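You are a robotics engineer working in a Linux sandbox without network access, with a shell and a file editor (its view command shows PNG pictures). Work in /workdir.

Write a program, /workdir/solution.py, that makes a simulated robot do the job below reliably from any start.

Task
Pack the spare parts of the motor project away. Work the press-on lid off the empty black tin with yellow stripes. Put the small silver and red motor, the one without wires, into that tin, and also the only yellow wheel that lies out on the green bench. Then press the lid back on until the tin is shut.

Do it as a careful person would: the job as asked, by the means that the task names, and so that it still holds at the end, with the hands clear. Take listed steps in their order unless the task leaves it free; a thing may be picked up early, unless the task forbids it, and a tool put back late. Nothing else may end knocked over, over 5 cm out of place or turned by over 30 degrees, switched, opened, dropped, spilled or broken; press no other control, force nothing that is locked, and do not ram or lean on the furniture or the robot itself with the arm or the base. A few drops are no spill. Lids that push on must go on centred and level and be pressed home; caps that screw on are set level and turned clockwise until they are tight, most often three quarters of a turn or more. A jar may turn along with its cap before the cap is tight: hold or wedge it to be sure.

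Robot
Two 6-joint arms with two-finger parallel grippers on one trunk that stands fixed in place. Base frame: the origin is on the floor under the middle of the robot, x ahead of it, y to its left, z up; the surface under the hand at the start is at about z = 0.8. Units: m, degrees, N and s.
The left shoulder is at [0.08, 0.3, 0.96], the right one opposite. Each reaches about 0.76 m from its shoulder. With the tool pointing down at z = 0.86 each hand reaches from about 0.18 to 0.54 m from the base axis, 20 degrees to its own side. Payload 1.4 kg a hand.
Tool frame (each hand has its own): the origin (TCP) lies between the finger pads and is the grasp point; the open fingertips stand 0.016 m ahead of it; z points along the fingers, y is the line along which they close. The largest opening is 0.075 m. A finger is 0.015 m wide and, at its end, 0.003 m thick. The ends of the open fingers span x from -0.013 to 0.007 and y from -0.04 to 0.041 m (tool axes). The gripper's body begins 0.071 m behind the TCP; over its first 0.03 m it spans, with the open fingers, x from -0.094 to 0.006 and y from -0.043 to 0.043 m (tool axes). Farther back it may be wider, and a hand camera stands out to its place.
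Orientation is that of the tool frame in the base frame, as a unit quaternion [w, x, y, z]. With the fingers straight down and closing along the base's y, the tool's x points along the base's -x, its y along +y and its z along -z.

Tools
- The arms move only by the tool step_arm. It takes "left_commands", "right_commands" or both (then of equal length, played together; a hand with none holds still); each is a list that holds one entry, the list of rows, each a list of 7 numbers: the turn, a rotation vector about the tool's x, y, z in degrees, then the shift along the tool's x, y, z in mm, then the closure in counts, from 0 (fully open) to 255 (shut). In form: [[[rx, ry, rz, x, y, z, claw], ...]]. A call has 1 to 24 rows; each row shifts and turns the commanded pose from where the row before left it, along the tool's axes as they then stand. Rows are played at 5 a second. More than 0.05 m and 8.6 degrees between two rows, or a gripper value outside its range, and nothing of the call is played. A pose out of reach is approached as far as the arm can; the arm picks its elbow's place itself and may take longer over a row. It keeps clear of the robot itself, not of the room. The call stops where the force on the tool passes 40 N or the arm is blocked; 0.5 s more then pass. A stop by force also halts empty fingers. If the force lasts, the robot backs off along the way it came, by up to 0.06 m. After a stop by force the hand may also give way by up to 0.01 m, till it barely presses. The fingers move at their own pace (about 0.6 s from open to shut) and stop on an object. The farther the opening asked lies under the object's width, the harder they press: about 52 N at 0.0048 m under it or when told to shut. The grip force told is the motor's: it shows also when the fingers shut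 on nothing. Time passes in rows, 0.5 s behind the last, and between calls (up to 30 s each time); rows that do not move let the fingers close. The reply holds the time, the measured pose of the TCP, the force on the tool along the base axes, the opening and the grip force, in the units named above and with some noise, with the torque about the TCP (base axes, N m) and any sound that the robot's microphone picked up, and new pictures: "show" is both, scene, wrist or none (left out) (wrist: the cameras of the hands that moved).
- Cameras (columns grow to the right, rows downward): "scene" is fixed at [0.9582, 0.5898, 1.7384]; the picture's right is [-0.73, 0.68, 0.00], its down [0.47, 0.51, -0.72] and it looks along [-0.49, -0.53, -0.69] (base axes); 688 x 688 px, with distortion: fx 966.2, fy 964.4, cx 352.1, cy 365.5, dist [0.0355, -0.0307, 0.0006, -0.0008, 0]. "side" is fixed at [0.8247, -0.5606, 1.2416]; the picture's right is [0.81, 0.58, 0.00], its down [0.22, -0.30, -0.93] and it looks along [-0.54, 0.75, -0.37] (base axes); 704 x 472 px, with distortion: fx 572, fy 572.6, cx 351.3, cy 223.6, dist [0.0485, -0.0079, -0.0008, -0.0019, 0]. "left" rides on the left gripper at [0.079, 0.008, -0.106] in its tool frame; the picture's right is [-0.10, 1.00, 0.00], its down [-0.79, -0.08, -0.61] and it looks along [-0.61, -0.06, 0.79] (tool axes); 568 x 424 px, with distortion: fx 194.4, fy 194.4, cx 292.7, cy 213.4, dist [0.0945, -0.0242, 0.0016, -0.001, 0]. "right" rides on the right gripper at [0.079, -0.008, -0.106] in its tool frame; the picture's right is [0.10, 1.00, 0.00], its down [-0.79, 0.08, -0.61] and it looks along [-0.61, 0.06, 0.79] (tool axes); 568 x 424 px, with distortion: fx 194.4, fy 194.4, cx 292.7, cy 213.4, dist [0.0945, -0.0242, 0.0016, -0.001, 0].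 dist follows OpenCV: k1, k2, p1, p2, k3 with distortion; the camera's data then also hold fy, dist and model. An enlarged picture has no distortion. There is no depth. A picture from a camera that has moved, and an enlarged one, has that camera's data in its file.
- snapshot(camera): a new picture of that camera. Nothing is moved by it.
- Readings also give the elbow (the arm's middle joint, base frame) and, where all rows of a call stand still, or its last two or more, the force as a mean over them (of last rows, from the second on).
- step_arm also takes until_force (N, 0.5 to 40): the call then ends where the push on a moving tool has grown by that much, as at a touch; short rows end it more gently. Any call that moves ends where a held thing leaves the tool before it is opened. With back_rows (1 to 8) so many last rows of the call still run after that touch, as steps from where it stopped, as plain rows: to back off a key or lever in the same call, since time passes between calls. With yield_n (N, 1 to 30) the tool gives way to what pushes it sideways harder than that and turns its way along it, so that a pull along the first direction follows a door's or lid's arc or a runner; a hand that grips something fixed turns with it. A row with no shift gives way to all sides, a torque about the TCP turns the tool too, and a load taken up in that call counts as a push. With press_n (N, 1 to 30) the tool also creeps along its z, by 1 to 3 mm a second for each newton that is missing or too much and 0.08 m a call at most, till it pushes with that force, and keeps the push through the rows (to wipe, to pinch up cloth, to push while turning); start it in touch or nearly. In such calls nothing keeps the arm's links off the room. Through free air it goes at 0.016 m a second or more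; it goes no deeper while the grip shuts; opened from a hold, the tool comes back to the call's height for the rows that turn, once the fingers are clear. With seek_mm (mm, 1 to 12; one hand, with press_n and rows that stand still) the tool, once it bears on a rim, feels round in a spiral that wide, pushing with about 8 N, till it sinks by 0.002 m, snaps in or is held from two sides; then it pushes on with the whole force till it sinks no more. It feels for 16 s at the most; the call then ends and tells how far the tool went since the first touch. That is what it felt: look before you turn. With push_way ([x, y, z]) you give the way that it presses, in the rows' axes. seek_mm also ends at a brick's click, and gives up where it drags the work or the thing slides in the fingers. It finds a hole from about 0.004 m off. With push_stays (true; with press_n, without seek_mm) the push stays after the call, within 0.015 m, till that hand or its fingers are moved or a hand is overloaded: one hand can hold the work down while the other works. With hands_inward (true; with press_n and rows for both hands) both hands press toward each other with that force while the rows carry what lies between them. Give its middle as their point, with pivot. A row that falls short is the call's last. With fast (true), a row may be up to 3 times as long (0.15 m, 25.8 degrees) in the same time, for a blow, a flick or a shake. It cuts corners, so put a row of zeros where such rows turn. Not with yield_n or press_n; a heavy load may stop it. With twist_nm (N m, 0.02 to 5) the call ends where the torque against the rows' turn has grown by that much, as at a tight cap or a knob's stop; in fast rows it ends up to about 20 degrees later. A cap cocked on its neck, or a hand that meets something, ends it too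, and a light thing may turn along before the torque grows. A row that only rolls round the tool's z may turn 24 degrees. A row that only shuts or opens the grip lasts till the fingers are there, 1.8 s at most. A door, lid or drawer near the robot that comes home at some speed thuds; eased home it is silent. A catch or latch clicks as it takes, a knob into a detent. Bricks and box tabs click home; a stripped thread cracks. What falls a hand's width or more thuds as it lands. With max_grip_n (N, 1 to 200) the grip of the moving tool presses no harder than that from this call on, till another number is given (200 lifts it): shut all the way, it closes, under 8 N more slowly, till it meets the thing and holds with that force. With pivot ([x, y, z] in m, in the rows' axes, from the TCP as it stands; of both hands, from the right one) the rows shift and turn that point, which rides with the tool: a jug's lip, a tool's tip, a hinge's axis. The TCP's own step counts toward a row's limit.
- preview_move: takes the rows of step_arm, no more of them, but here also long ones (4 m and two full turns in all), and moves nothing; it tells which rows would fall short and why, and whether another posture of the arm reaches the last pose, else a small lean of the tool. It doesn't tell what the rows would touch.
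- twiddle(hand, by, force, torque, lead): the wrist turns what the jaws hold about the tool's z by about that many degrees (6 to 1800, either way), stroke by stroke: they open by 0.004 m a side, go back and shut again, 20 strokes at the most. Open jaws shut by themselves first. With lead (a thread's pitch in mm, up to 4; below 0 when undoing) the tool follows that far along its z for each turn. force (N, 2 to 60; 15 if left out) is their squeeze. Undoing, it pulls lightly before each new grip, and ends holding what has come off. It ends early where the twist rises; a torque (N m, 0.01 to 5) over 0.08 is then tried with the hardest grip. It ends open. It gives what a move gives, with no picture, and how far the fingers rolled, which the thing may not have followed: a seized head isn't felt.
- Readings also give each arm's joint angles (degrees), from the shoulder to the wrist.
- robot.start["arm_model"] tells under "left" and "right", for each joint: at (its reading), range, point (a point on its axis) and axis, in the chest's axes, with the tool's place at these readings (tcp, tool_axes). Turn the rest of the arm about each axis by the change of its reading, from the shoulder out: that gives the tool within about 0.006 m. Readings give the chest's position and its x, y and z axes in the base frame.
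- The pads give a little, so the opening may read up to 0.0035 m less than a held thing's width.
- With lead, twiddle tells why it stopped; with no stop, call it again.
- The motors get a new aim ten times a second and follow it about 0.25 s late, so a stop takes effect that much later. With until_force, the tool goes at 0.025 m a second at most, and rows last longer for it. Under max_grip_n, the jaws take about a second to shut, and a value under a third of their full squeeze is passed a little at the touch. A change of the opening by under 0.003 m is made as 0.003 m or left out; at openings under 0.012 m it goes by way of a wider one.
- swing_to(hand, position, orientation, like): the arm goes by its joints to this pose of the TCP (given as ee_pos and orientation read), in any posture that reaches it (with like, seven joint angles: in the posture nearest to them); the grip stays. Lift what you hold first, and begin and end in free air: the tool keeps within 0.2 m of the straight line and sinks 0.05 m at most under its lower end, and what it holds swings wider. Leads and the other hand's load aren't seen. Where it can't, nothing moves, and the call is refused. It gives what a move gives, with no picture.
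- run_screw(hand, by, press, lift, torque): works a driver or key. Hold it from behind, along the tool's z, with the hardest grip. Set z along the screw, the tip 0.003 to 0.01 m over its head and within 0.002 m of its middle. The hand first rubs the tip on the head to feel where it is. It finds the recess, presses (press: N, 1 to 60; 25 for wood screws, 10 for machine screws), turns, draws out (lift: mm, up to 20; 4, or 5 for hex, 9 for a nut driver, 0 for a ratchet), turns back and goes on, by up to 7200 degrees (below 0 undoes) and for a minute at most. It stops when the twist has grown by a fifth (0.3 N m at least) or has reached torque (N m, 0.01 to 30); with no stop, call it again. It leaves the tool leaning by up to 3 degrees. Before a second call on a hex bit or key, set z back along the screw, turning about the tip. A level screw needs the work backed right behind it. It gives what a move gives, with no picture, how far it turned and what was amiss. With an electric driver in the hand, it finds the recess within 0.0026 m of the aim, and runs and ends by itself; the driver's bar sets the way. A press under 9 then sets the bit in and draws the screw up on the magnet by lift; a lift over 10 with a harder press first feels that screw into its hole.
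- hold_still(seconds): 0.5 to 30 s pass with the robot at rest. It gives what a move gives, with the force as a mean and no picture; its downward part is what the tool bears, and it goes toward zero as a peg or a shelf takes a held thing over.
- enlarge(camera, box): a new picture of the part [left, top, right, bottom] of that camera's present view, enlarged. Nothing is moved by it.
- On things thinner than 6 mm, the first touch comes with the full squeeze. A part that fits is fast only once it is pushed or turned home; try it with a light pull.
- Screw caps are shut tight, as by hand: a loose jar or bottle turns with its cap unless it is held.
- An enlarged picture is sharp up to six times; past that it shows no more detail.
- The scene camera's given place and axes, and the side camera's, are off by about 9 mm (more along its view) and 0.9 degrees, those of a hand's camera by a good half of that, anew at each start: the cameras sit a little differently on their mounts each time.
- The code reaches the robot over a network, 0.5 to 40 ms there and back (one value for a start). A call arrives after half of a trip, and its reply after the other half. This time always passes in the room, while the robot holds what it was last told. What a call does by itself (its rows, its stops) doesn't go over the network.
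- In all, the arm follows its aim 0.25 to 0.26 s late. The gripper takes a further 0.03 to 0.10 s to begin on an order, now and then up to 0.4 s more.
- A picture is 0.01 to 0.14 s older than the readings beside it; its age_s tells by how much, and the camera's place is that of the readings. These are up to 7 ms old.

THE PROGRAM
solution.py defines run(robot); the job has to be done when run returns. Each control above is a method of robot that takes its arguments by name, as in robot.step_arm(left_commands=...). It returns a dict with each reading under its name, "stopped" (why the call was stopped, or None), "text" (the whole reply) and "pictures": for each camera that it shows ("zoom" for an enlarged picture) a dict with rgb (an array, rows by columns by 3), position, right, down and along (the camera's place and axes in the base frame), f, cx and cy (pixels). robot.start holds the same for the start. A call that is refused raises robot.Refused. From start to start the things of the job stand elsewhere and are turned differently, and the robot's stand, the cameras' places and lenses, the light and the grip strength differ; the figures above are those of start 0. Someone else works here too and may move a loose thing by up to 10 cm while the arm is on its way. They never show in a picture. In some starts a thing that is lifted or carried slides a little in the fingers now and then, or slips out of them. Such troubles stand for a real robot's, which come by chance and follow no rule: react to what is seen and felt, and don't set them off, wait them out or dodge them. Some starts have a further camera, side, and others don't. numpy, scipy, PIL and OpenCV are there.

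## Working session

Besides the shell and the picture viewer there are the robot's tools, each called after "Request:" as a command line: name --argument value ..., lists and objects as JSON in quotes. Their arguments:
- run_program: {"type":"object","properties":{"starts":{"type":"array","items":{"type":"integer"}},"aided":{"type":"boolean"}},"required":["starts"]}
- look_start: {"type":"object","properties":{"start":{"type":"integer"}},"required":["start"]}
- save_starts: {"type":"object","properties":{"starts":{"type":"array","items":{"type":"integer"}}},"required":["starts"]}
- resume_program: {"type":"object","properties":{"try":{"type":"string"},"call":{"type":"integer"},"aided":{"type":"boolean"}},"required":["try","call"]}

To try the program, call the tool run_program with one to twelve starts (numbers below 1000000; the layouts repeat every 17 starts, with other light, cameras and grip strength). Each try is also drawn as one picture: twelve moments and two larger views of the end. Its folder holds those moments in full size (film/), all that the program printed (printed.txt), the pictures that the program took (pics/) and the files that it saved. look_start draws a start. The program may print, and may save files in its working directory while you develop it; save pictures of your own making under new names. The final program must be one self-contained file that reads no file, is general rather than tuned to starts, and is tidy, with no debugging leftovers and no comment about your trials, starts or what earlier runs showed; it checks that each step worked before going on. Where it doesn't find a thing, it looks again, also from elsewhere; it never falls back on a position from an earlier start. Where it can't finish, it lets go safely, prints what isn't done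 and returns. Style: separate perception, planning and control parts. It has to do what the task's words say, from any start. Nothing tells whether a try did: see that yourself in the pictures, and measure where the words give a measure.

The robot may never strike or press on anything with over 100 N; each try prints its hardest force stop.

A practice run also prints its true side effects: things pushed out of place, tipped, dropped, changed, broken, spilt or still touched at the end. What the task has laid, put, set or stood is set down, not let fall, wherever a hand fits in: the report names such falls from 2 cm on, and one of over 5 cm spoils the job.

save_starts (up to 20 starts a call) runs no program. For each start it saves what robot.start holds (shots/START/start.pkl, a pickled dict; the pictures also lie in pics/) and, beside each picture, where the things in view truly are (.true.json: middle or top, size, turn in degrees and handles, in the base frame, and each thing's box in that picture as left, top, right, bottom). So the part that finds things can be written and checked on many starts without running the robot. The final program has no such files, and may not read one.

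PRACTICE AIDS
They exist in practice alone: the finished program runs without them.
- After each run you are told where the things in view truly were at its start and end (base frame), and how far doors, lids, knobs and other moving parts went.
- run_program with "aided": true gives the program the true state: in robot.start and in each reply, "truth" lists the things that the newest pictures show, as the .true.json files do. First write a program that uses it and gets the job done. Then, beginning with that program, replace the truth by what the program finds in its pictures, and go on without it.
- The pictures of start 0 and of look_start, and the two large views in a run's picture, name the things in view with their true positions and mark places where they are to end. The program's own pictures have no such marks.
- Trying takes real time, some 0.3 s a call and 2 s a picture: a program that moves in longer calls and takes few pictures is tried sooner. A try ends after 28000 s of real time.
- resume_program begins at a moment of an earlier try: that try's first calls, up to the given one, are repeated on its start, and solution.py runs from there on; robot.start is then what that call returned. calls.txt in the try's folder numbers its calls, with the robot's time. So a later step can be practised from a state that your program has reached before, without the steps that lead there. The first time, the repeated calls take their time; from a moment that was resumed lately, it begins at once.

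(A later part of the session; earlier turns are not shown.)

```bash
cd /workdir && cat src/b_see.py
```

```text
# ---------------------------------------------------------------- perception: pictures and edge fitting

def given_pose(picture):
    axes = np.column_stack([picture["right"], picture["down"], picture["along"]])
    return Pose(np.array(picture["position"], float), Rotation.from_matrix(axes).as_matrix())


class View:
    """One picture, its camera, and maps of the colours that matter here."""

    def __init__(self, picture, pose=None):
        self.pose = pose or given_pose(picture)
        self.focal = np.array([picture["f"], picture.get("fy", picture["f"])])
        self.centre = np.array([picture["cx"], picture["cy"]])
        self.dist = np.asarray(picture.get("dist", np.zeros(5)), float)
        self.rgb = picture["rgb"]
        self.size = np.array(self.rgb.shape[1::-1])
        self.hidden = np.zeros(self.rgb.shape[:2], np.uint8)
        red, green, blue = cv2.split(cv2.GaussianBlur(self.rgb.astype(np.float32), (0, 0), 0.8))
        total = red + green + blue + 45
        self.maps = {
            "bench": np.clip((green - np.maximum(red, blue)) / total / 0.2, 0, 1),
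            "yellow": np.clip((np.minimum(red, green) - blue - 2 * np.maximum(green - red, 0)) / total / 0.1, 0, 1),
            "red": np.clip((red - green - 1.5 * np.abs(green - blue)) / total / 0.12, 0, 1),
            "warm": (red - blue) / 100,
            "light": total / 500,
        }
        self.maps["green"] = np.clip(self.maps["bench"] * 3 - 0.5, 0, 1)

    def depth(self, points):
        return (np.asarray(points, float) - self.pose.p) @ self.pose.axis

    def project(self, points):
        local = (np.asarray(points, float) - self.pose.p) @ self.pose.R
        depth = np.maximum(local[..., 2], 1e-3)
        x, y = local[..., 0] / depth, local[..., 1] / depth
        k1, k2, p1, p2, _ = self.dist
        r2 = np.minimum(x * x + y * y, 4.0)
        k = 1 + k1 * r2 + k2 * r2 * r2
        bent = [x * k + 2 * p1 * x * y + p2 * (r2 + 2 * x * x), y * k + p1 * (r2 + 2 * y * y) + 2 * p2 * x * y]
        return np.stack(bent, -1) * self.focal + self.centre

    def ray(self, pixels):
        """Directions in the base frame, scaled to unit depth."""
        flat = (np.asarray(pixels, float).reshape(-1, 1, 2) - self.centre) / self.focal
        xy = cv2.undistortPoints(flat, np.eye(3), self.dist).reshape(np.shape(pixels))
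        return np.concatenate([xy, np.ones_like(xy[..., :1])], -1) @ self.pose.R.T

    def on_level(self, pixels, height):
        rays = self.ray(pixels)
        return self.pose.p + rays * ((height - self.pose.p[2]) / rays[..., 2:])

    def scale(self, point):
        """Pixels per metre at a point."""
        return self.focal[0] / max(self.depth(point), 0.02)

    def shows(self, pixels, margin=2):
        inside = np.all((pixels > margin) & (pixels < self.size - 1 - margin), -1)
        column, row = np.moveaxis(np.clip(pixels, 0, self.size - 1).astype(int), -1, 0)
        return inside & (self.hidden[row, column] == 0)

    def sample(self, name, pixels):
        return map_coordinates(self.maps[name], [pixels[..., 1], pixels[..., 0]], order=1, mode="nearest")

    def colour(self, name, points):
        """A map's value where these points are seen; zero where they are out of sight."""
        pixels = self.project(points)
        return self.sample(name, pixels) * self.shows(pixels)

    def hide(self, solids, margin=0.0):
        """Leave out the pixels that these convex solids may cover."""
        for corners in solids:
            corners = corners[self.depth(corners) > 0.01]
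            if len(corners) > 2:
                hull = cv2.convexHull(np.clip(self.project(corners), -2e4, 2e4).astype(np.int32))
                cv2.fillConvexPoly(self.hidden, hull, 1)
                width = min(2 * margin * self.scale(corners.mean(0)), 200)
                cv2.polylines(self.hidden, [hull], True, 1, max(1, int(width)))

    def without(self, solid):
        other = copy.copy(self)
        other.hidden = self.hidden.copy()
        other.hide([solid])
        return other


@dataclass
class Edge:
    """A model edge: points, their tangents, and the way in which the named map rises across it."""
    name: str
    points: np.ndarray
    tangents: np.ndarray
    rising: np.ndarray
    channel: str
    weight: float = 1.0

    def part(self, keep):
        return Edge(self.name, self.points[keep], self.tangents[keep], self.rising[keep], self.channel, self.weight)


@dataclass
class Fit:
    pose: Pose
    support: dict
    offset: np.ndarray = None

    def share(self, *names):
        """The share of these edges' points that were found where the model has them."""
        found = np.concatenate([self.support.get(name, np.zeros(0)) for name in names])
        return found.mean() if len(found) >= 8 else 0.0

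    @property
    def quality(self):
        return np.mean([self.share(name) for name in self.support] or [0.0])


def find_edge(view, pose, edge, reach):
    """Search across a model edge; gives its points, their image normals, where they were found, and how clearly."""
    pixels = view.project(pose.apply(edge.points))
    along = unit(view.project(pose.apply(edge.points + edge.tangents * 1e-4)) - pixels + 1e-12)
    normals = along[:, ::-1] * [1, -1]
    side = np.sum(normals * (view.project(pose.apply(edge.points + edge.rising * 1e-4)) - pixels), 1)
    normals *= np.where(side < 0, -1, 1)[:, None]
    keep = view.shows(pixels)
    pixels, normals, along = pixels[keep], normals[keep], along[keep]
    steps = np.arange(-int(reach) - 4, int(reach) + 4.1, 0.5)
    line = pixels[:, None] + steps[None, :, None] * normals[:, None]
    profile = np.mean([view.sample(edge.channel, line + k * along[:, None]) for k in (-1.5, 0, 1.5)], 0)
    slope = gaussian_filter1d(profile, 2.0, axis=1, order=1, mode="nearest") * 2
    score = slope * view.shows(line) * np.exp(-0.5 * (steps / (reach + 1)) ** 2) * (np.abs(steps) <= reach)
    rows, best = np.arange(len(pixels)), np.clip(score.argmax(1), 1, len(steps) - 2)
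    before, peak, after = (slope[rows, best + k] for k in (-1, 0, 1))
    fine = np.clip(0.5 * (before - after) / np.minimum(before - 2 * peak + after, -1e-9), -1, 1)
    found = pixels + (steps[best] + 0.5 * fine)[:, None] * normals
    clarity = np.clip(peak / 0.05 - 0.3, 0, 1) * (score[rows, best] > 0)
    return edge.points[keep], normals, found, clarity


def fit_model(view, model, guess, slack, reaches=(20, 12, 7, 4, 2.5)):
    """Fit a rigid edge model. `slack` is how far the pose may leave the guess: three shifts and three turns."""
    state, nudges, support = np.zeros(6), np.eye(6) * 1e-5, {}
    prior = 1 / np.square(slack)
    for reach in reaches:
        pose = guess.moved(state[:3], state[3:])
        edges = [e for e in model(pose.inverse().apply(view.pose.p)) if len(e.points)]
        matches = [find_edge(view, pose, e, reach) for e in edges]
        if sum(len(m[0]) for m in matches) < 12:
            return Fit(pose, {})
        points, normals, found, clarity = (np.concatenate(part) for part in zip(*matches))
        trust = clarity * np.concatenate([np.full(len(m[0]), e.weight) for e, m in zip(edges, matches)])

        def misfit(x):
            return np.sum((view.project(guess.moved(x[:3], x[3:]).apply(points)) - found) * normals, 1)

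        for spread in np.geomspace(reach, max(reach / 4, 0.6), 5):
            error = misfit(state)
            jacobian = np.column_stack([(misfit(state + d) - error) / 1e-5 for d in nudges])
            weights = trust / (1 + (error / spread) ** 2) ** 2 / (spread + 1) ** 2
            normal_matrix = jacobian.T @ (jacobian * weights[:, None]) + np.diag(prior)
            state -= np.linalg.solve(normal_matrix, jacobian.T @ (weights * error) + prior * state)
        good = (np.abs(misfit(state)) < max(1.3, 0.3 * MM * view.scale(pose.p))) & (clarity > 0.2)
        parts = np.split(good, np.cumsum([len(m[0]) for m in matches])[:-1])
        support = {e.name: part for e, part in zip(edges, parts)}
    return Fit(guess.moved(state[:3], state[3:]), support)


def outlines(mask, least):
    contours, _ = cv2.findContours(mask.astype(np.uint8), cv2.RETR_EXTERNAL, cv2.CHAIN_APPROX_NONE)
    return [c[:, 0].astype(np.float32) for c in contours if len(c) >= 8 and cv2.contourArea(c) >= least]


def yellow_discs(view, radius):
    """Where level yellow discs of this radius (mm) would lie; tried at several strengths, since glare pales them."""
    hue, saturation, value = cv2.split(cv2.cvtColor(cv2.GaussianBlur(view.rgb, (0, 0), 0.7), cv2.COLOR_RGB2HSV))
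    yellow = (hue >= 13) & (hue <= 37) & (value > 50)
    found = []
    for outline in (c for level in (115, 80, 55, 35) for c in outlines(yellow & (saturation > level), 150)):
        if view.ray(outline)[:, 2].max() > -0.1:
            continue
        level = view.pose.p[2] - 0.1
        flat = (view.on_level(outline, level)[:, :2] / MM).astype(np.float32)
        centre, axes, _ = cv2.fitEllipse(flat)
        filled = cv2.contourArea(flat) / (np.pi / 4 * axes[0] * axes[1] + 1e-9)
        if min(axes) > 0.65 * max(axes) and 0.9 < filled < 1.1:
            way = np.array([centre[0] * MM, centre[1] * MM, level]) - view.pose.p
            breadth = np.ptp(flat @ unit(np.cross(UP, way) + 1e-9)[:2])
            middle = view.pose.p + way * 2 * radius / breadth
            if all(np.linalg.norm(middle - other) > 0.004 for other in found):
                found.append(middle)
    return found


# ---------------------------------------------------------------- perception: the things and their shapes

SHAPE = dict(dot=[10.86, 73.32], lid=[31.7, 74.5], rim=[36.2, 70.3], band=[35.55, 65.1], foot=[36.33, 5.0],
             flank=[35.6, 0], mouth=[28.92, 66.9], dish=[12.1, 6.6], tyre=[14.88, 5.55], tread=[14.95, 0.55],
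             loose_dot=[10.86, 1.8], loose_top=[31.7, 3.0], loose_foot=[31.7, 2.0])


def circle(name, channel, radial, axial=0.0, count=90, weight=1.0):
    """The level circle SHAPE[name]; the map rises `radial` outward and `axial` upward across it."""
    out = heading(np.arange(count) * 360 / count)
    return Edge(name, ring(*SHAPE[name], count), np.cross(UP, out), out * radial + UP * axial, channel, weight)


def far_half(edge, eye, sign=1):
    return edge.part(sign * np.sum((edge.points - eye)[:, :2] * edge.points[:, :2], 1) > 0)


def in_sight(edge, eye, cylinders):
    """The part of an edge that no upright cylinder (radius, bottom, top) hides from the eye."""
    keep = np.ones(len(edge.points), bool)
    way = eye - edge.points
    for radius, bottom, top in np.array(cylinders) * MM:
        ends = np.sort((np.array([bottom, top]) - edge.points[:, 2:]) / (way[:, 2:] + 1e-12), 1)
        low, high = np.clip(ends, 0, 1).T
        nearest = -np.sum(edge.points[:, :2] * way[:, :2], 1) / np.sum(way[:, :2] ** 2, 1)
        passing = edge.points[:, :2] + np.clip(nearest, low, high)[:, None] * way[:, :2]
        keep &= (high <= low) | (np.linalg.norm(passing, axis=1) > radius)
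    return edge.part(keep)


def sight_radius(edge, eye, height):
    """How far from the axis (mm) the lines of sight to an edge pass this height (mm)."""
    return apart(eye + (edge.points - eye) * ((height * MM - eye[2]) / (edge.points[:, 2:] - eye[2])), 0) / MM


def flanks(eye, radius, heights):
    """The two straight outlines of an upright cylinder."""
    spread = np.degrees(np.arccos(min(radius * MM / np.hypot(*eye[:2]), 1.0)))
    out = heading(bearing(eye) + np.repeat([-spread, spread], len(heights)))
    points = (out * radius + np.outer(np.tile(heights, 2), UP)) * MM
    return Edge("flank", points, np.tile(UP, (len(out), 1)), out, "bench", 0.5)


def tin_body(eye):
    collar = (37.5, 67.0, 71.0)
    return [
        circle("rim", "bench", 1, count=120),
        in_sight(circle("band", "warm", 0, -1), eye, [(35.0, 0, 69.5), (36.6, 68.0, 71.0)]),
        in_sight(circle("foot", "bench", 1, weight=0.5), eye, [(35.6, 4, 69), collar]),
        in_sight(flanks(eye, SHAPE["flank"][0], np.arange(10, 60, 2.0)), eye, [collar]),
    ]


def open_tin(eye):
    mouth = circle("mouth", "warm", -1)
    return tin_body(eye) + [mouth.part(sight_radius(mouth, eye, 71) < 32)]


def shut_tin(eye):
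    rim, *rest = tin_body(eye)
    lid = circle("lid", "bench", 1)
    return [in_sight(rim, eye, [(32.5, 71.5, 75.0)]), *rest, lid.part(sight_radius(lid, eye, 70) > 37.2),
            circle("dot", "warm", -1, count=60, weight=2.0)]


def loose_lid(eye):
    return [circle("loose_dot", "warm", -1, count=60, weight=2.0),
            far_half(circle("loose_top", "bench", 1), eye), far_half(circle("loose_foot", "bench", 1), eye, -1)]


def wheel(eye):
    return [circle("dish", "light", -1, count=60, weight=2.0),
            far_half(circle("tyre", "bench", 1), eye), far_half(circle("tread", "bench", 1), eye, -1)]


def lid_dot(_eye):
    return [circle("dot", "warm", -1, count=60)]


def fits_from(view, model, guesses, disc, lean=0.06):
    """Fits that start from the yellow discs near the first guess and from the guesses, best first."""
    radius, height = SHAPE[disc]
    discs = [Pose(middle - guesses[0].axis * height * MM, guesses[0].R) for middle in yellow_discs(view, radius)]
    seeds = [d for d in discs if np.linalg.norm(d.p - guesses[0].p) < 0.06][:2] + guesses
    fits = [fit_model(view, model, seed, [0.015] * 3 + [lean, lean, 1e-4]) for seed in seeds]
    return sorted((f for f in fits if f.pose.angle_to(guesses[0]) < 4 * np.degrees(lean)), key=lambda f: -f.quality)


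def lid_on_tin(view, guesses):
    """The tin and a lid that lies on it, each fitted by itself; the fit's `offset` is the lid's from its home."""
    for dot in fits_from(view, lid_dot, guesses, "dot", 0.02)[:1]:
        if dot.share("dot") > 0.7:
            beside = view.without(dot.pose.apply(np.vstack([ring(32.5, z, 24) for z in (71.5, 75)])))
            fits = [fit_model(beside, tin_body, guess, [0.015] * 3 + [0.03, 0.03, 1e-4]) for guess in guesses + [dot.pose]]
            body, middle = max(fits, key=lambda f: f.quality), UP * SHAPE["dot"][1] * MM
            offset = dot.pose.apply(middle) - body.pose.apply(middle)
            if body.share("band") > 0.5 and body.share("rim", "foot") > 0.4 and apart(offset, 0) < 0.036 and abs(offset[2]) < 0.008:
                return Fit(body.pose, {**body.support, **dot.support}, offset)
    return None


def inspect_tin(view, guesses):
    """The tin; its fit has an `offset` if the lid is on it, and none if it is open."""
    for fit in fits_from(view, shut_tin, guesses, "dot"):
        if fit.share("dot") > 0.7 and fit.share("rim") > 0.45 and fit.share("band", "flank") > 0.3:
            parts = lid_on_tin(view, [fit.pose])
            if parts and np.linalg.norm(parts.offset) > 0.001:
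                return parts
            return Fit(fit.pose, fit.support, parts.offset if parts else np.zeros(3))
    for fit in fits_from(view, open_tin, guesses, "mouth"):
        inside = view.project(fit.pose.apply(ring(19, 67, 24)))
        golden = view.sample("yellow", inside)[view.shows(inside)]
        if fit.share("rim") > 0.45 and max(fit.share("mouth"), fit.share("band")) > 0.5 and (len(golden) < 8 or golden.mean() > 0.65):
            return lid_on_tin(view, [fit.pose]) or fit
    return lid_on_tin(view, guesses)


def inspect_lid(view, guesses):
    fits = fits_from(view, loose_lid, guesses, "loose_dot", 0.1)
    return next((f for f in fits if f.share("loose_dot") > 0.6 and f.share("loose_top", "loose_foot") > 0.3), None)


def inspect_wheel(view, guesses):
    for fit in fits_from(view, wheel, guesses, "dish"):
        dish, tyre = (view.colour("warm", fit.pose.apply(ring(r, 6))).mean() for r in (9, 13.4))
        if fit.share("dish") > 0.6 and fit.share("tyre", "tread") > 0.4 and dish > tyre + 0.1:
            return fit
    return None


def prism(ends, radius, angles):
    """Corners of a part of the motor, whose x runs from the shaft to the red cap; angles go round that axis."""
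    angles = np.radians(angles)
    return np.array([[x, radius * np.cos(a), 7.6 + radius * np.sin(a)] for x in ends for a in angles]) * MM


FLATTED = (-50, -25, 0, 25, 50, 130, 155, 180, 205, 230)
MOTOR_CAN = prism((-12.5, 7.5), 10, FLATTED)
MOTOR_CAP = prism((7.5, 12.5), 10, FLATTED)
MOTOR_ROOF = prism((-12.5, 7.5), 10, (39, 50, 130, 141))
MOTOR_NOSE = prism((-14.3, -12.5), 3, range(0, 360, 45)), prism((-21.5, -12.5), 1.3, range(0, 360, 60))


def inspect_motor(view, guesses):
    """Match the motor's red cap, roof and shaft as regions; its sides only mirror the bench."""
    return max(filter(None, (match_motor(view, guess) for guess in guesses)), key=lambda f: f.quality, default=None)


def match_motor(view, guess):
    pixels, zoom = 112, 1.6 / MM / view.scale(guess.p)
    corner = view.project(guess.p + UP * 0.008) - pixels / 2 / zoom
    warp = np.array([[zoom, 0, -zoom * corner[0]], [0, zoom, -zoom * corner[1]]])
    seen = 1 - view.hidden.astype(np.float32)
    solid = (1 - view.maps["green"]) * np.clip(4 * view.maps["light"] - 0.3, 0.3, 1)
    red, solid, seen = (cv2.warpAffine(m * seen, warp, (pixels, pixels)) for m in (view.maps["red"], solid, 1))

    def region(pose, corners):
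        hull = cv2.convexHull(((view.project(pose.apply(corners)) - corner) * zoom * 16).astype(np.int32))
        return cv2.fillConvexPoly(np.zeros((pixels, pixels), np.uint8), hull, 255, cv2.LINE_8, 4) / np.float32(255) * seen

    def regions(pose):
        eye, clear = pose.inverse().apply(view.pose.p), 1 - region(pose, MOTOR_CAN)
        cap = region(pose, MOTOR_CAP) * (clear if eye[0] < 0.0075 else 1)
        nose = np.maximum(*(region(pose, part) for part in MOTOR_NOSE)) * (clear if eye[0] > -0.0125 else 1)
        return cap, np.max([cap, nose, region(pose, MOTOR_ROOF)], 0)

    def score(pose):
        cap, whole = regions(pose)
        return ((cap * (2.5 * red - 1)).sum() + (whole * (2 * solid - 1)).sum()) / 1000 - 0.02 * ((pose.p[2] - guess.p[2]) / 0.01) ** 2

    starts = [guess]
    for patch, along in ((red, 0.010), (solid, 0.0)):
        if patch.sum() > 25:
            pixel = np.array([patch.sum(0), patch.sum(1)]) @ np.arange(pixels) / patch.sum() / zoom + corner
            foot = view.on_level(pixel, guess.p[2] + 0.012) - UP * 0.012
            starts += [Pose(foot - heading(yaw) * along, yawed(yaw)) for yaw in range(0, 360, 15)]
    best = max(starts, key=score)
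    away, level = unit(best.p - view.pose.p) * 4, score(best)
    for step in np.array([2, 1, 0.5, 0.25]) * MM:
        for _ in range(8):
            moves = [(way * step, 0 * UP) for way in (best.R[:, 0], best.R[:, 1], away)]
            moves += [(best.R[:, 1] * step * pivot, UP * step * 60) for pivot in (-0.6, 0)]
            trials = [best.moved(sign * shift, sign * spin) for shift, spin in moves for sign in (-1, 1)]
            scores = [score(trial) for trial in trials]
            if max(scores) <= level:
                break
            best, level = trials[np.argmax(scores)], max(scores)
    cap, whole = regions(best)
    near = cv2.dilate(whole, np.ones((15, 15), np.uint8))
    cap_match, outline = (np.minimum(a, b * near).sum() / (np.maximum(a, b * near).sum() + 1) for a, b in ((cap, red), (whole, solid)))
    fit = Fit(best, {"cap": np.full(8, cap_match), "outline": np.full(8, outline)})
    return fit if outline > (0.5 if cap_match > 0.3 else 0.65) else None


@dataclass(frozen=True)
class Kind:
    """A thing of the job. `marks` are circles that bear its colour, `body` circles that lie within its outline;
    `proof` is the quality of fit that tells it from other things where it is not expected."""
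    name: str
    radius: float
    height: float
    colour: str
    marks: tuple
    body: tuple
    inspect: Callable
    proof: float = 0.0

    @property
    def middle(self):
        return UP * self.height / 2

    @property
    def bound(self):
        return np.hypot(self.radius, self.height / 2)


TIN = Kind("tin", 0.0365, 0.075, "yellow", ((4, 72), (36, 63)), ((30, 72), (30, 38), (30, 8)), inspect_tin)
LID = Kind("lid", 0.0355, 0.004, "yellow", ((4, 2),), ((14, 2), (26, 2)), inspect_lid)
WHEEL = Kind("wheel", 0.015, 0.007, "yellow", ((5, 6),), ((6, 6), (12, 5)), inspect_wheel)
MOTOR = Kind("motor", 0.017, 0.016, "red", ((10, 13),), ((3, 15),), inspect_motor, 0.66)


def candidates(view, kind, places, count):
    """Those of the places where this picture most looks like the thing, best first."""
    places = places[view.shows(view.project(places + kind.middle))]
    marks = np.sort(view.colour(kind.colour, places[:, None] + np.vstack([ring(*m) for m in kind.marks])), 1)
    mark = marks[:, -2:].mean(1)
    places, mark = places[mark > 0.1], mark[mark > 0.1]
    body = view.project(places[:, None] + np.vstack([ring(*b) for b in kind.body]))
    solid = np.mean((1 - view.sample("green", body)) * np.where(view.shows(body), 1, 0.5), 1)
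    sight = unit(places + kind.middle - view.pose.p)
    across = unit(np.cross(sight, UP) + 1e-9)
    halo = ring((kind.bound + 0.008) / MM, 0, 16)[:, :2] @ np.stack([across, np.cross(sight, across)], 1)
    free = view.colour("green", (places + kind.middle)[:, None] + halo).mean(1)
    score = np.sqrt(mark) * solid ** 2 * free
    found = []
    while len(found) < count and score.max(initial=0) > 0.12:
        found.append(standing(places[score.argmax()]))
        score[apart(places, found[-1].p) < kind.bound + 0.01] = 0
    return found


def recognise(view, kind, guess):
    """The thing's fit in a close view of about the right place, or None."""
    span = (-kind.bound - 0.015, kind.bound + 0.015)
    places = bench_grid(span, span, 0.002) - UP * BENCH + guess.p
    others = [c for c in candidates(view, kind, places, 1) if apart(c.p, guess.p) > 0.002]
    return kind.inspect(view, [guess] + others)


def looks_bare(view, places, radius):
    """For each place, whether the bench is seen bare this far round it."""
    disc = np.vstack([ring(r, 0, int(r) + 1) for r in np.arange(0, radius / MM + 1, 6)])
    return (view.colour("green", places[:, None] + disc) > 0.3).mean(1) > 0.99


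# ---------------------------------------------------------------- perception: the hand's own fingers

TIP = np.array([0.0, 0.0, 0.016])
FINGER_SECTIONS = ((0, -5, 2.7), (24, -31, 7), (43, -51, 14), (55, -72, 19), (62, -95, 21))


def finger_solids(width):
    """Each finger's corners in the tool frame, from its sections (back from the tip, far edge, thickness)."""
    return [np.array([[x, side * (width / MM / 2 + y), 16 - back] for back, far, thick in FINGER_SECTIONS
                      for x in (6, far) for y in (0, thick)]) * MM for side in (-1, 1)]


def fingertips(width):
    def model(_eye):
        back, edges = np.arange(2.0, 20.0, 0.75), []
        for name, side in (("minus", -1), ("plus", 1)):
            outer = [[6.0, side * (width / MM / 2 + 2.67 + 0.18 * b), 16 - b] for b in back]
            apex = [[6.0, side * (width / MM / 2 + y), 15.6] for y in np.linspace(1.3, 1.9, 8)]
            edges += [Edge(name, np.array(outer) * MM, np.tile([0, side * 0.18, -1.0], (len(outer), 1)),
                           np.tile([0, side, 0.0], (len(outer), 1)), "bench"),
                      Edge(name + " tip", np.array(apex) * MM, np.tile([0, 1.0, 0], (8, 1)), np.tile(UP, (8, 1)), "bench")]
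        return edges
    return model


def find_fingertips(view, tool, width):
    """The tool's pose as this hand's camera sees it against the bench, or None."""
    grid = np.stack(np.meshgrid(*[np.arange(-85, 86)] * 2), -1).reshape(-1, 2)
    rays = []
    for side in (-1, 1):
        y = side * (width / MM / 2 + np.array([1.6, 2.0, 2.4, 2.8, 3.5, 1.6, 3.8, 4.4, 5.0, 6.2, -1.0]))
        z = [14.8, 13.0, 10.0, 6.0, 0.0, 17.2, 15.0, 11.0, 7.0, 0.0, 16.5]
        probes = view.project(tool.apply(np.column_stack([np.full(11, 6.0), y, z]) * MM))
        bench = np.minimum(view.sample("bench", probes[None] + grid[:, None]), 0.6)
        best = np.argmax(bench @ [-2, -1, -1, -1, -1, 2, 1, 1, 1, 0.5, 0.5])
        rays.append(unit(view.ray(probes[0] + grid[best])))
    normal = unit(np.cross(*rays))
    across = unit(tool.R[:, 1] - normal * (normal @ tool.R[:, 1]))
    axes = turn(np.cross(tool.R[:, 1], across)) @ tool.R
    feet = [ray / np.linalg.norm(ray - across * (ray @ across)) for ray in rays]
    distance = (width + 3.2 * MM) / max((feet[1] - feet[0]) @ across, 1e-3)
    middle = view.pose.p + distance * (feet[0] + feet[1]) / 2
    guess = Pose(middle - axes @ np.array([6.0, 0, 14.8]) * MM, axes)
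    fit = fit_model(view, fingertips(width), guess, [0.01] * 3 + [0.005] * 3, (7, 4, 2.5))
    trusted = all(fit.share(name) > 0.6 for name in ("minus", "plus", "minus tip", "plus tip"))
    return fit.pose if trusted and np.linalg.norm(fit.pose.p - tool.p) < 0.025 else None
```

```bash
cd /workdir && cat src/c_plan.py src/d_ctl.py
```

```text
# ---------------------------------------------------------------- planning

HOVER = 0.115
TIN_TOP = 0.071
ANY_YAW = tuple((yaw, 0) for yaw in range(-180, 180, 10))
LENGTHWISE = tuple((yaw + off, 0.4 * abs(off)) for yaw in (0, 180) for off in (0, -10, 10, -20, 20))


class Links:
    """One arm's kinematics. Joints, in radians: swivel, shoulder, elbow, wrist pitch, wrist yaw, roll."""
    REACH_OUT, UPPER, LOWER, WRIST, HAND, CRANK = 0.02, 0.264, 0.2522, 0.074, 0.1662, 0.044

    def __init__(self, base):
        self.base = np.array(base, float)

    def forward(self, joints):
        """The tool's pose, and its Jacobian (shift, turn)."""
        swivel, shoulder, elbow, pitch, yaw, roll = joints
        out = heading(np.degrees(swivel))
        across = np.cross(UP, out)
        upper, lower, wrist = (np.sin(a) * out + np.cos(a) * UP for a in np.cumsum([shoulder, elbow, pitch]))
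        pivots = self.base + np.cumsum([0 * UP, self.REACH_OUT * out, self.UPPER * upper, self.LOWER * lower,
                                        self.WRIST * wrist, 0 * UP], 0)
        z = np.cos(yaw) * wrist + np.sin(yaw) * across
        yaw_axis = np.cross(wrist, across)
        x = -turn(-z * roll) @ yaw_axis
        tcp = pivots[-1] + self.HAND * z + self.CRANK * x
        axes = np.array([UP, across, across, across, yaw_axis, -z])
        return Pose(tcp, np.column_stack([x, np.cross(z, x), z])), np.hstack([np.cross(axes, tcp - pivots), axes]).T

    def solve(self, pose):
        """The joints for a tool pose; beyond reach, those of the stretched arm."""
        x, _, z = pose.R.T
        wrist = pose.p - self.HAND * z - self.CRANK * x - self.base
        swivel = np.arctan2(wrist[1], wrist[0])
        out = np.array([np.cos(swivel), np.sin(swivel), 0])
        slope = np.arctan2(z @ out, z[2]) % (2 * np.pi)
        yaw_axis = np.sin(slope) * UP - np.cos(slope) * out
        radius = wrist @ out - self.REACH_OUT - self.WRIST * np.sin(slope)
        height = wrist[2] - self.WRIST * np.cos(slope)
        bend = (radius ** 2 + height ** 2 - self.UPPER ** 2 - self.LOWER ** 2) / (2 * self.UPPER * self.LOWER)
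        elbow = np.arccos(np.clip(bend, -1, 1))
        shoulder = np.arctan2(radius, height) - np.arctan2(self.LOWER * np.sin(elbow), self.UPPER + self.LOWER * np.cos(elbow))
        yaw = np.arcsin(z[1] * out[0] - z[0] * out[1])
        roll = np.arctan2(np.cross(yaw_axis, x) @ z, -yaw_axis @ x)
        return np.array([swivel, shoulder, elbow, slope - shoulder - elbow, yaw, roll])

    def margin(self, pose):
        """Degrees to spare before a joint's limit, or before the arm is too straight to be steered."""
        _, _, elbow, pitch, yaw, roll = np.degrees(self.solve(pose))
        return min(86 - abs(pitch - 13.75), 78 - abs(yaw), 114 - abs(roll), 0.7 * (elbow - 25), 158 - elbow)


def on_bench(thing):
    return Pose(np.array([*thing.p[:2], BENCH]), thing.R)


def tool_axes(yaw, tilt):
    """Fingers down, leaning by `tilt` toward the heading `yaw`; the hand's camera trails behind them."""
    return Rotation.from_euler("yz", [-tilt, yaw], degrees=True).as_matrix() @ np.diag([-1.0, 1, -1])


@dataclass
class Stance:
    """How a hand stands to a thing, in the thing's own frame."""
    yaw: float
    tilt: float
    ahead: float = 0.0
    merit: float = 0.0

    def over(self, thing, height):
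        """The tool's pose with the fingertips this high over the thing's foot, and `ahead` of its middle."""
        axes = tool_axes(self.yaw, self.tilt)
        return thing @ Pose(heading(self.yaw) * self.ahead + UP * height - axes @ TIP, axes)

    @property
    def heel(self):
        """How far the lowest corner of the fingertips lies under their middle."""
        return 0.006 * abs(np.sin(np.radians(self.tilt)))


CAMERA = np.array([0.079, 0.0, -0.106])


def finger_points(width):
    sections = np.array(FINGER_SECTIONS)
    points = []
    for back in np.arange(0, 63, 2.0):
        far, thick = (np.interp(back, sections[:, 0], sections[:, k]) for k in (1, 2))
        points += [[x, side * (width / MM / 2 + y), 16 - back]
                   for x in np.linspace(far, 6, 5) for y in (0, thick) for side in (-1, 1)]
    return np.array(points) * MM


def hand_points(width):
    """Points on the fingers, the gripper's body, the camera and its line of sight, in the tool frame."""
    body = itertools.product(np.linspace(-0.095, 0.006, 5), np.linspace(-0.043, 0.043, 4), [-0.066])
    camera = CAMERA + np.array(list(itertools.product([-0.02, 0.02], repeat=3)))
    return np.vstack([finger_points(width), list(body), camera, np.linspace(TIP, CAMERA, 14)])


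def clearance(points, obstacles):
    """The least distance from the points to upright things, given as (kind, pose)."""
    gaps = [np.maximum(apart(points, pose.p) - kind.radius, points[:, 2] - BENCH - kind.height).min()
            for kind, pose in obstacles]
    return min(gaps, default=1.0)


def choose_stance(links, thing, height, tilts, yaws=ANY_YAW, width=0.075, obstacles=(), shunned=()):
    """The stance with most room for the joints and the hand, or None.

    The first tilt is the one preferred; each yaw comes with a cost, and so do poses near the `shunned` ones.
    """
    thing = on_bench(thing)
    points, best = hand_points(width), None
    outward = unit((thing.p - links.base) * [1, 1, 0])
    for (yaw, cost), tilt in itertools.product(yaws, tilts):
        stance = Stance(yaw, tilt)
        low = stance.over(thing, height)
        margin = min(links.margin(low), links.margin(stance.over(thing, HOVER)))
        if margin < 0:
            continue
        room = clearance(low.apply(points), obstacles)
        cost += 12 * sum(low.angle_to(pose) < 15 and apart(low.p, pose.p) < 0.06 for pose in shunned)
        stance.merit = (min(margin, 18) + min(room / MM, 25) - 0.6 * abs(tilt - tilts[0]) - cost
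                        + 3 * outward @ thing.R @ heading(yaw))
        if room > 0.003 and (best is None or stance.merit > best.merit):
            best = stance
    return best


def deepest_entry(tilt, width, mouth=0.031):
    """How deep fingers this wide apart get into the tin, and how far past its middle their tips then are."""
    points = (finger_points(width) - TIP) @ tool_axes(0, tilt).T
    for depth in np.arange(0.060, 0.010, -0.001):
        inside = points[points[:, 2] < depth]
        ahead = min(np.arange(-0.008, 0.0081, 0.001), key=lambda x: apart(inside, [-x, 0, 0]).max())
        if apart(inside, [-ahead, 0, 0]).max() < mouth:
            return depth, ahead
    return 0.010, 0.0


def rank_spots(near, obstacles, bases, room):
    """Places on the bench with this much room round them and in easy reach from these shoulders, nearest first."""
    spots = bench_grid((0.28, 0.56), (-0.42, 0.43), 0.02)
    for kind, pose in obstacles:
        spots = spots[apart(spots, pose.p) > kind.radius + room]
    for base in bases:
        spots = spots[(apart(spots, base) > 0.29) & (apart(spots, base) < 0.50)]
    return spots[np.argsort(apart(spots, near) + np.max([apart(spots, base) for base in bases], 0))]


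# ---------------------------------------------------------------- control

class Setback(Exception):
    """Something did not go as planned; the step is to be taken up afresh."""


def close_up(robot, camera, view, point, half):
    """An enlarged picture of what lies within `half` of a point, or None if that is outside the view."""
    pixel = view.project(point)
    if view.depth(point) < 0.03 or np.any(pixel < 0) or np.any(pixel > view.size):
        return None
    span = np.minimum(half * view.scale(point) / view.size.min(), 0.5) * view.size
    corner = np.clip(pixel - span, 0, view.size - 2 * span)
    return robot.enlarge(camera=camera, box=[int(v) for v in (*corner, *(corner + 2 * span))])["pictures"]["zoom"]


def within(along, across, up, roll=1.0):
    """How closely a hand is to be placed: mm along the grip, across it and upward, and degrees between its fingers' heights."""
    return np.array([along * MM, across * MM, up * MM, *np.radians([roll, 1.3, 1.5])])


class Arm:
    """One arm with its gripper and camera.

    The joints are soft and stick, so each is aimed beyond its goal: by its `PLAY` in the way that it
    last went, by a learnt `trim` for its sag, and by what it takes to push with a wanted force.
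    """
    PLAY = np.radians([0.1, 0.45, 0.17, 0.15, 0.1, 0.1])
    MOST_TRIM = np.radians([1.5, 2.0, 2.0, 3.0, 3.0, 3.0])
    STIFFNESS = np.array([80.0, 80.0, 80.0, 10.0, 10.0, 10.0])
    FULL_WIDTH = 0.075

    def __init__(self, robot, side, hear):
        self.robot, self.side, self.hear, self.reply = robot, side, hear, robot.start
        self.outward = 1 if side == "left" else -1
        self.links = Links(np.array(robot.start["chest position"]) + [0.06, 0.3 * self.outward, 0])
        self.skew = IDENTITY
        self.mount = IDENTITY
        self.trim = np.zeros(6)
        self.claw = 0
        self.shunned = []
        self.load, self.load_pose = None, IDENTITY
        self._restart_from_reading()
        picture = robot.snapshot(camera=side)["pictures"][side]
        self.lens = View(picture)
        self.eye = self.reading.inverse() @ given_pose(picture)

    # -- readings

    @property
    def reading(self):
        w, x, y, z = self.reply[self.side + "_orientation"]
        return Pose(np.array(self.reply[self.side + "_ee_pos"], float), Rotation.from_quat([x, y, z, w]).as_matrix())

    @property
    def pose(self):
        """The tool's pose, with the lean taken out that level things have shown its reading to have."""
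        return self.reading @ self.skew

    @property
    def tip(self):
        return self.pose.apply(TIP)

    @property
    def width(self):
        return self.reply[self.side + "_width"]

    @property
    def load_tilt(self):
        """The fingers' tilt at which the load is level."""
        x, _, z = self.load_pose.axis
        return np.degrees(np.arctan2(-x, -z))

    # -- motion

    def stance(self, thing, height, tilts, **options):
        return choose_stance(self.links, thing, height, tilts, shunned=self.shunned, **options)

    def _restart_from_reading(self):
        self.aim = self.reading
        self.joints = self.links.solve(self.aim)
        self.wanted, self.sense = self.joints, np.zeros(6)

    def _solve(self, pose):
        return self.links.solve(pose @ self.skew.inverse())

    def _rows_to(self, target):
        count = int(max(np.linalg.norm(target.p - self.aim.p) / 0.045, self.aim.angle_to(target) / 8)) + 1
        poses = [self.aim.toward(target, k / count) for k in range(count + 1)]
        self.aim = target
        steps = [a.inverse() @ b for a, b in zip(poses, poses[1:])]
        return [[*np.degrees(turn_vector(s.R)).tolist(), *(s.p / MM).tolist(), self.claw] for s in steps]

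    def _send(self, rows, **options):
        for first in range(0, len(rows), 24):
            self.reply = self.robot.step_arm(**{self.side + "_commands": [rows[first:first + 24]]}, **options)
            self.hear(str(self.reply.get("heard") or ""))
            head = self.reply["text"].split("time_s")[0].strip()  #D
            if head: dbg("TEXT", head[:300])  #D
            if self.reply["stopped"]:
                self._restart_from_reading()
                raise Setback(f"the {self.side} arm was stopped: {self.reply['stopped']}")

    def _follow(self, path, pushes=None):
        rows = []
        for joints, push in zip(path, pushes if pushes is not None else np.zeros(len(path))):
            wanted = joints + self.trim - self.links.forward(joints)[1][2] * push / self.STIFFNESS
            self.sense = np.where(np.abs(wanted - self.wanted) > 2e-4, np.sign(wanted - self.wanted), self.sense)
            self.joints, self.wanted = joints, wanted
            rows += self._rows_to(self.links.forward(wanted + self.PLAY * self.sense)[0])
        self._send(rows)

    def travel(self, target):
        """Go by the joints, easing in and out, through free air."""
        start, end = self.joints, self._solve(target)
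        count = int(max(np.linalg.norm(target.p - self.pose.p) / 0.022, np.degrees(np.abs(end - start)).max() / 4)) + 2
        self._follow([start + (end - start) * (1 - np.cos(np.pi * k / count)) / 2 for k in range(1, count + 1)])

    def slide(self, target, step=0.010):
        """Go in a straight line."""
        start = self.links.forward(self.joints)[0] @ self.skew
        count = int(max(np.linalg.norm(target.p - start.p) / step, start.angle_to(target) / 4)) + 1
        self._follow([self._solve(start.toward(target, k / count)) for k in range(1, count + 1)])

    def miss(self, target):
        """What the fingertips lack to the target, as shifts and turns along the grip, across it and upward; and those axes."""
        across = unit(target.R[:, 1] * [1, 1, 0])
        axes = np.kron(np.eye(2), [np.cross(across, UP), across, UP])
        return axes @ [*(target.apply(TIP) - self.tip), *turn_vector(target.R @ self.pose.R.T)], axes

    def place(self, target, tolerance):
        """Go in a straight line through free air, and correct until the reading agrees.

        The shoulder sticks most, so the last corrections are left to the other joints.
        """
        self.slide(target)
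        for gain in (0.7,) * 6 + (0.4,) * 6:
            error, axes = self.miss(target)
            if np.all(np.abs(error) < tolerance):
                break
            jacobian = self.links.forward(self.joints)[1]
            jacobian[:3] += np.cross(jacobian[3:].T, target.R @ TIP).T
            effect = axes @ jacobian / tolerance[:, None]
            for stays in (1, []):
                usable = effect.copy()
                usable[:, stays] = 0
                change = np.linalg.lstsq(usable, error / tolerance, rcond=None)[0]
                if np.abs(usable @ change - error / tolerance).max() < 0.7:
                    break
            change[np.abs(effect * change).max(0) < 0.4] = 0
            self.trim = np.clip(self.trim + gain * change, -self.MOST_TRIM, self.MOST_TRIM)
            self._follow([self.joints])
        STATS.append((gain, np.abs(self.miss(target)[0] / tolerance).max(), 1))  #D

    def rise(self, height=HOVER, step=0.012):
        """Lift the fingertips straight up to this height over the bench, or as near to it as is within reach."""
        for lift in np.arange(BENCH + height - self.tip[2], 0.003, -0.005):
            target = self.pose.moved(UP * lift)
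            if self.links.margin(target) > -10:
                return self.slide(target, step)

    def touch_down(self, target, reach=0.016):
        """Sink to the target and up to `reach` beyond, until the hand stops following; gives the fingertips' height."""
        heights = []
        trace = []  #D
        for depth in np.arange(0.0, reach + 0.0121, 0.003):
            goal = target.moved(-UP * depth)
            self.slide(goal, 0.004)
            heights.append(self.tip[2])
            trace.append((self.tip - target.apply(TIP)) / MM)  #D
            if len(heights) > 2 and heights[-3] - heights[-1] < 0.001 and self.pose.p[2] - goal.p[2] > 0.007:
                self.slide(target.moved(UP * (self.pose.p[2] - target.p[2] - 0.003)))
                dbg("    touch z", np.array(trace)[:, 2].round(1), "xy", trace[0][:2].round(1), trace[-1][:2].round(1), "eased", ((self.tip - target.apply(TIP)) / MM).round(1))  #D
                return self.tip[2]
        dbg("    touch z", np.array(trace)[:, 2].round(1))  #D
        raise Setback("the hand met nothing where it should have")

    def push_down(self, force):
        """Bear straight down on what the fingertips stand on."""
        self._follow([self.joints] * 5, [force * 0.6, force * 0.8, force, force, force])

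    def tip_back(self, angle, force):
        """Lean the fingers further about their tips, while bearing down."""
        start = self.links.forward(self.joints)[0] @ self.skew
        turns = [turn(start.R[:, 1] * -np.radians(a)) @ start.R for a in (angle / 2, angle)]
        self._follow([self._solve(Pose(start.apply(TIP) - axes @ TIP, axes)) for axes in turns], [force] * 2)

    def grip(self, width, force=200):
        self.claw = int(np.clip(round(255 * (1 - width / self.FULL_WIDTH)), 0, 255))
        self._send([[0, 0, 0, 0, 0, 0, self.claw]] * 3, max_grip_n=force)

    # -- the camera

    @property
    def camera(self):
        return (self.pose @ self.eye @ self.mount).p

    def _view(self, picture):
        view = View(picture, self.pose @ self.reading.inverse() @ given_pose(picture) @ self.mount)
        view.hide([self.pose.apply(solid) for solid in finger_solids(self.width)], 0.001)
        return view

    def hide_load(self, view):
        if self.load:
            radius, height = self.load.radius / MM, self.load.height / MM
            view.hide([(self.pose @ self.load_pose).apply(np.vstack([ring(radius, -2, 24), ring(radius, height, 24)]))])

    def _enlarge(self, point, half):
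        self.lens.pose = self.pose @ self.eye @ self.mount
        return close_up(self.robot, self.side, self.lens, point, half)

    def wide_view(self):
        return self._view(self.robot.snapshot(camera=self.side)["pictures"][self.side])

    def close_view(self, point, half):
        picture = self._enlarge(point, half)
        return picture and self._view(picture)

    @property
    def calibrated(self):
        return self.mount is not IDENTITY

    def calibrate(self):
        """Tie the camera to the fingertips; they have to be open, with bare bench behind them."""
        view = View(self._enlarge(self.pose.apply([0.006, 0, 0.005]), 0.046))
        seen = find_fingertips(view, self.reading, self.width)
        if seen is not None:
            self.mount = view.pose.inverse() @ self.reading @ seen.inverse() @ view.pose
        dbg("calibrate", self.side, seen is not None and (self.mount.p / MM).round(1), np.degrees(turn_vector(self.mount.R)))  #D
        return seen is not None

    def level_by(self, thing):
        """Correct the tool's lean by a thing that is known to stand level; gives that thing's corrected pose."""
        before = self.pose
        self.skew = Pose(np.zeros(3), self.reading.R.T @ upright(thing.axis).T @ before.R)
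        return self.pose @ before.inverse() @ thing
```

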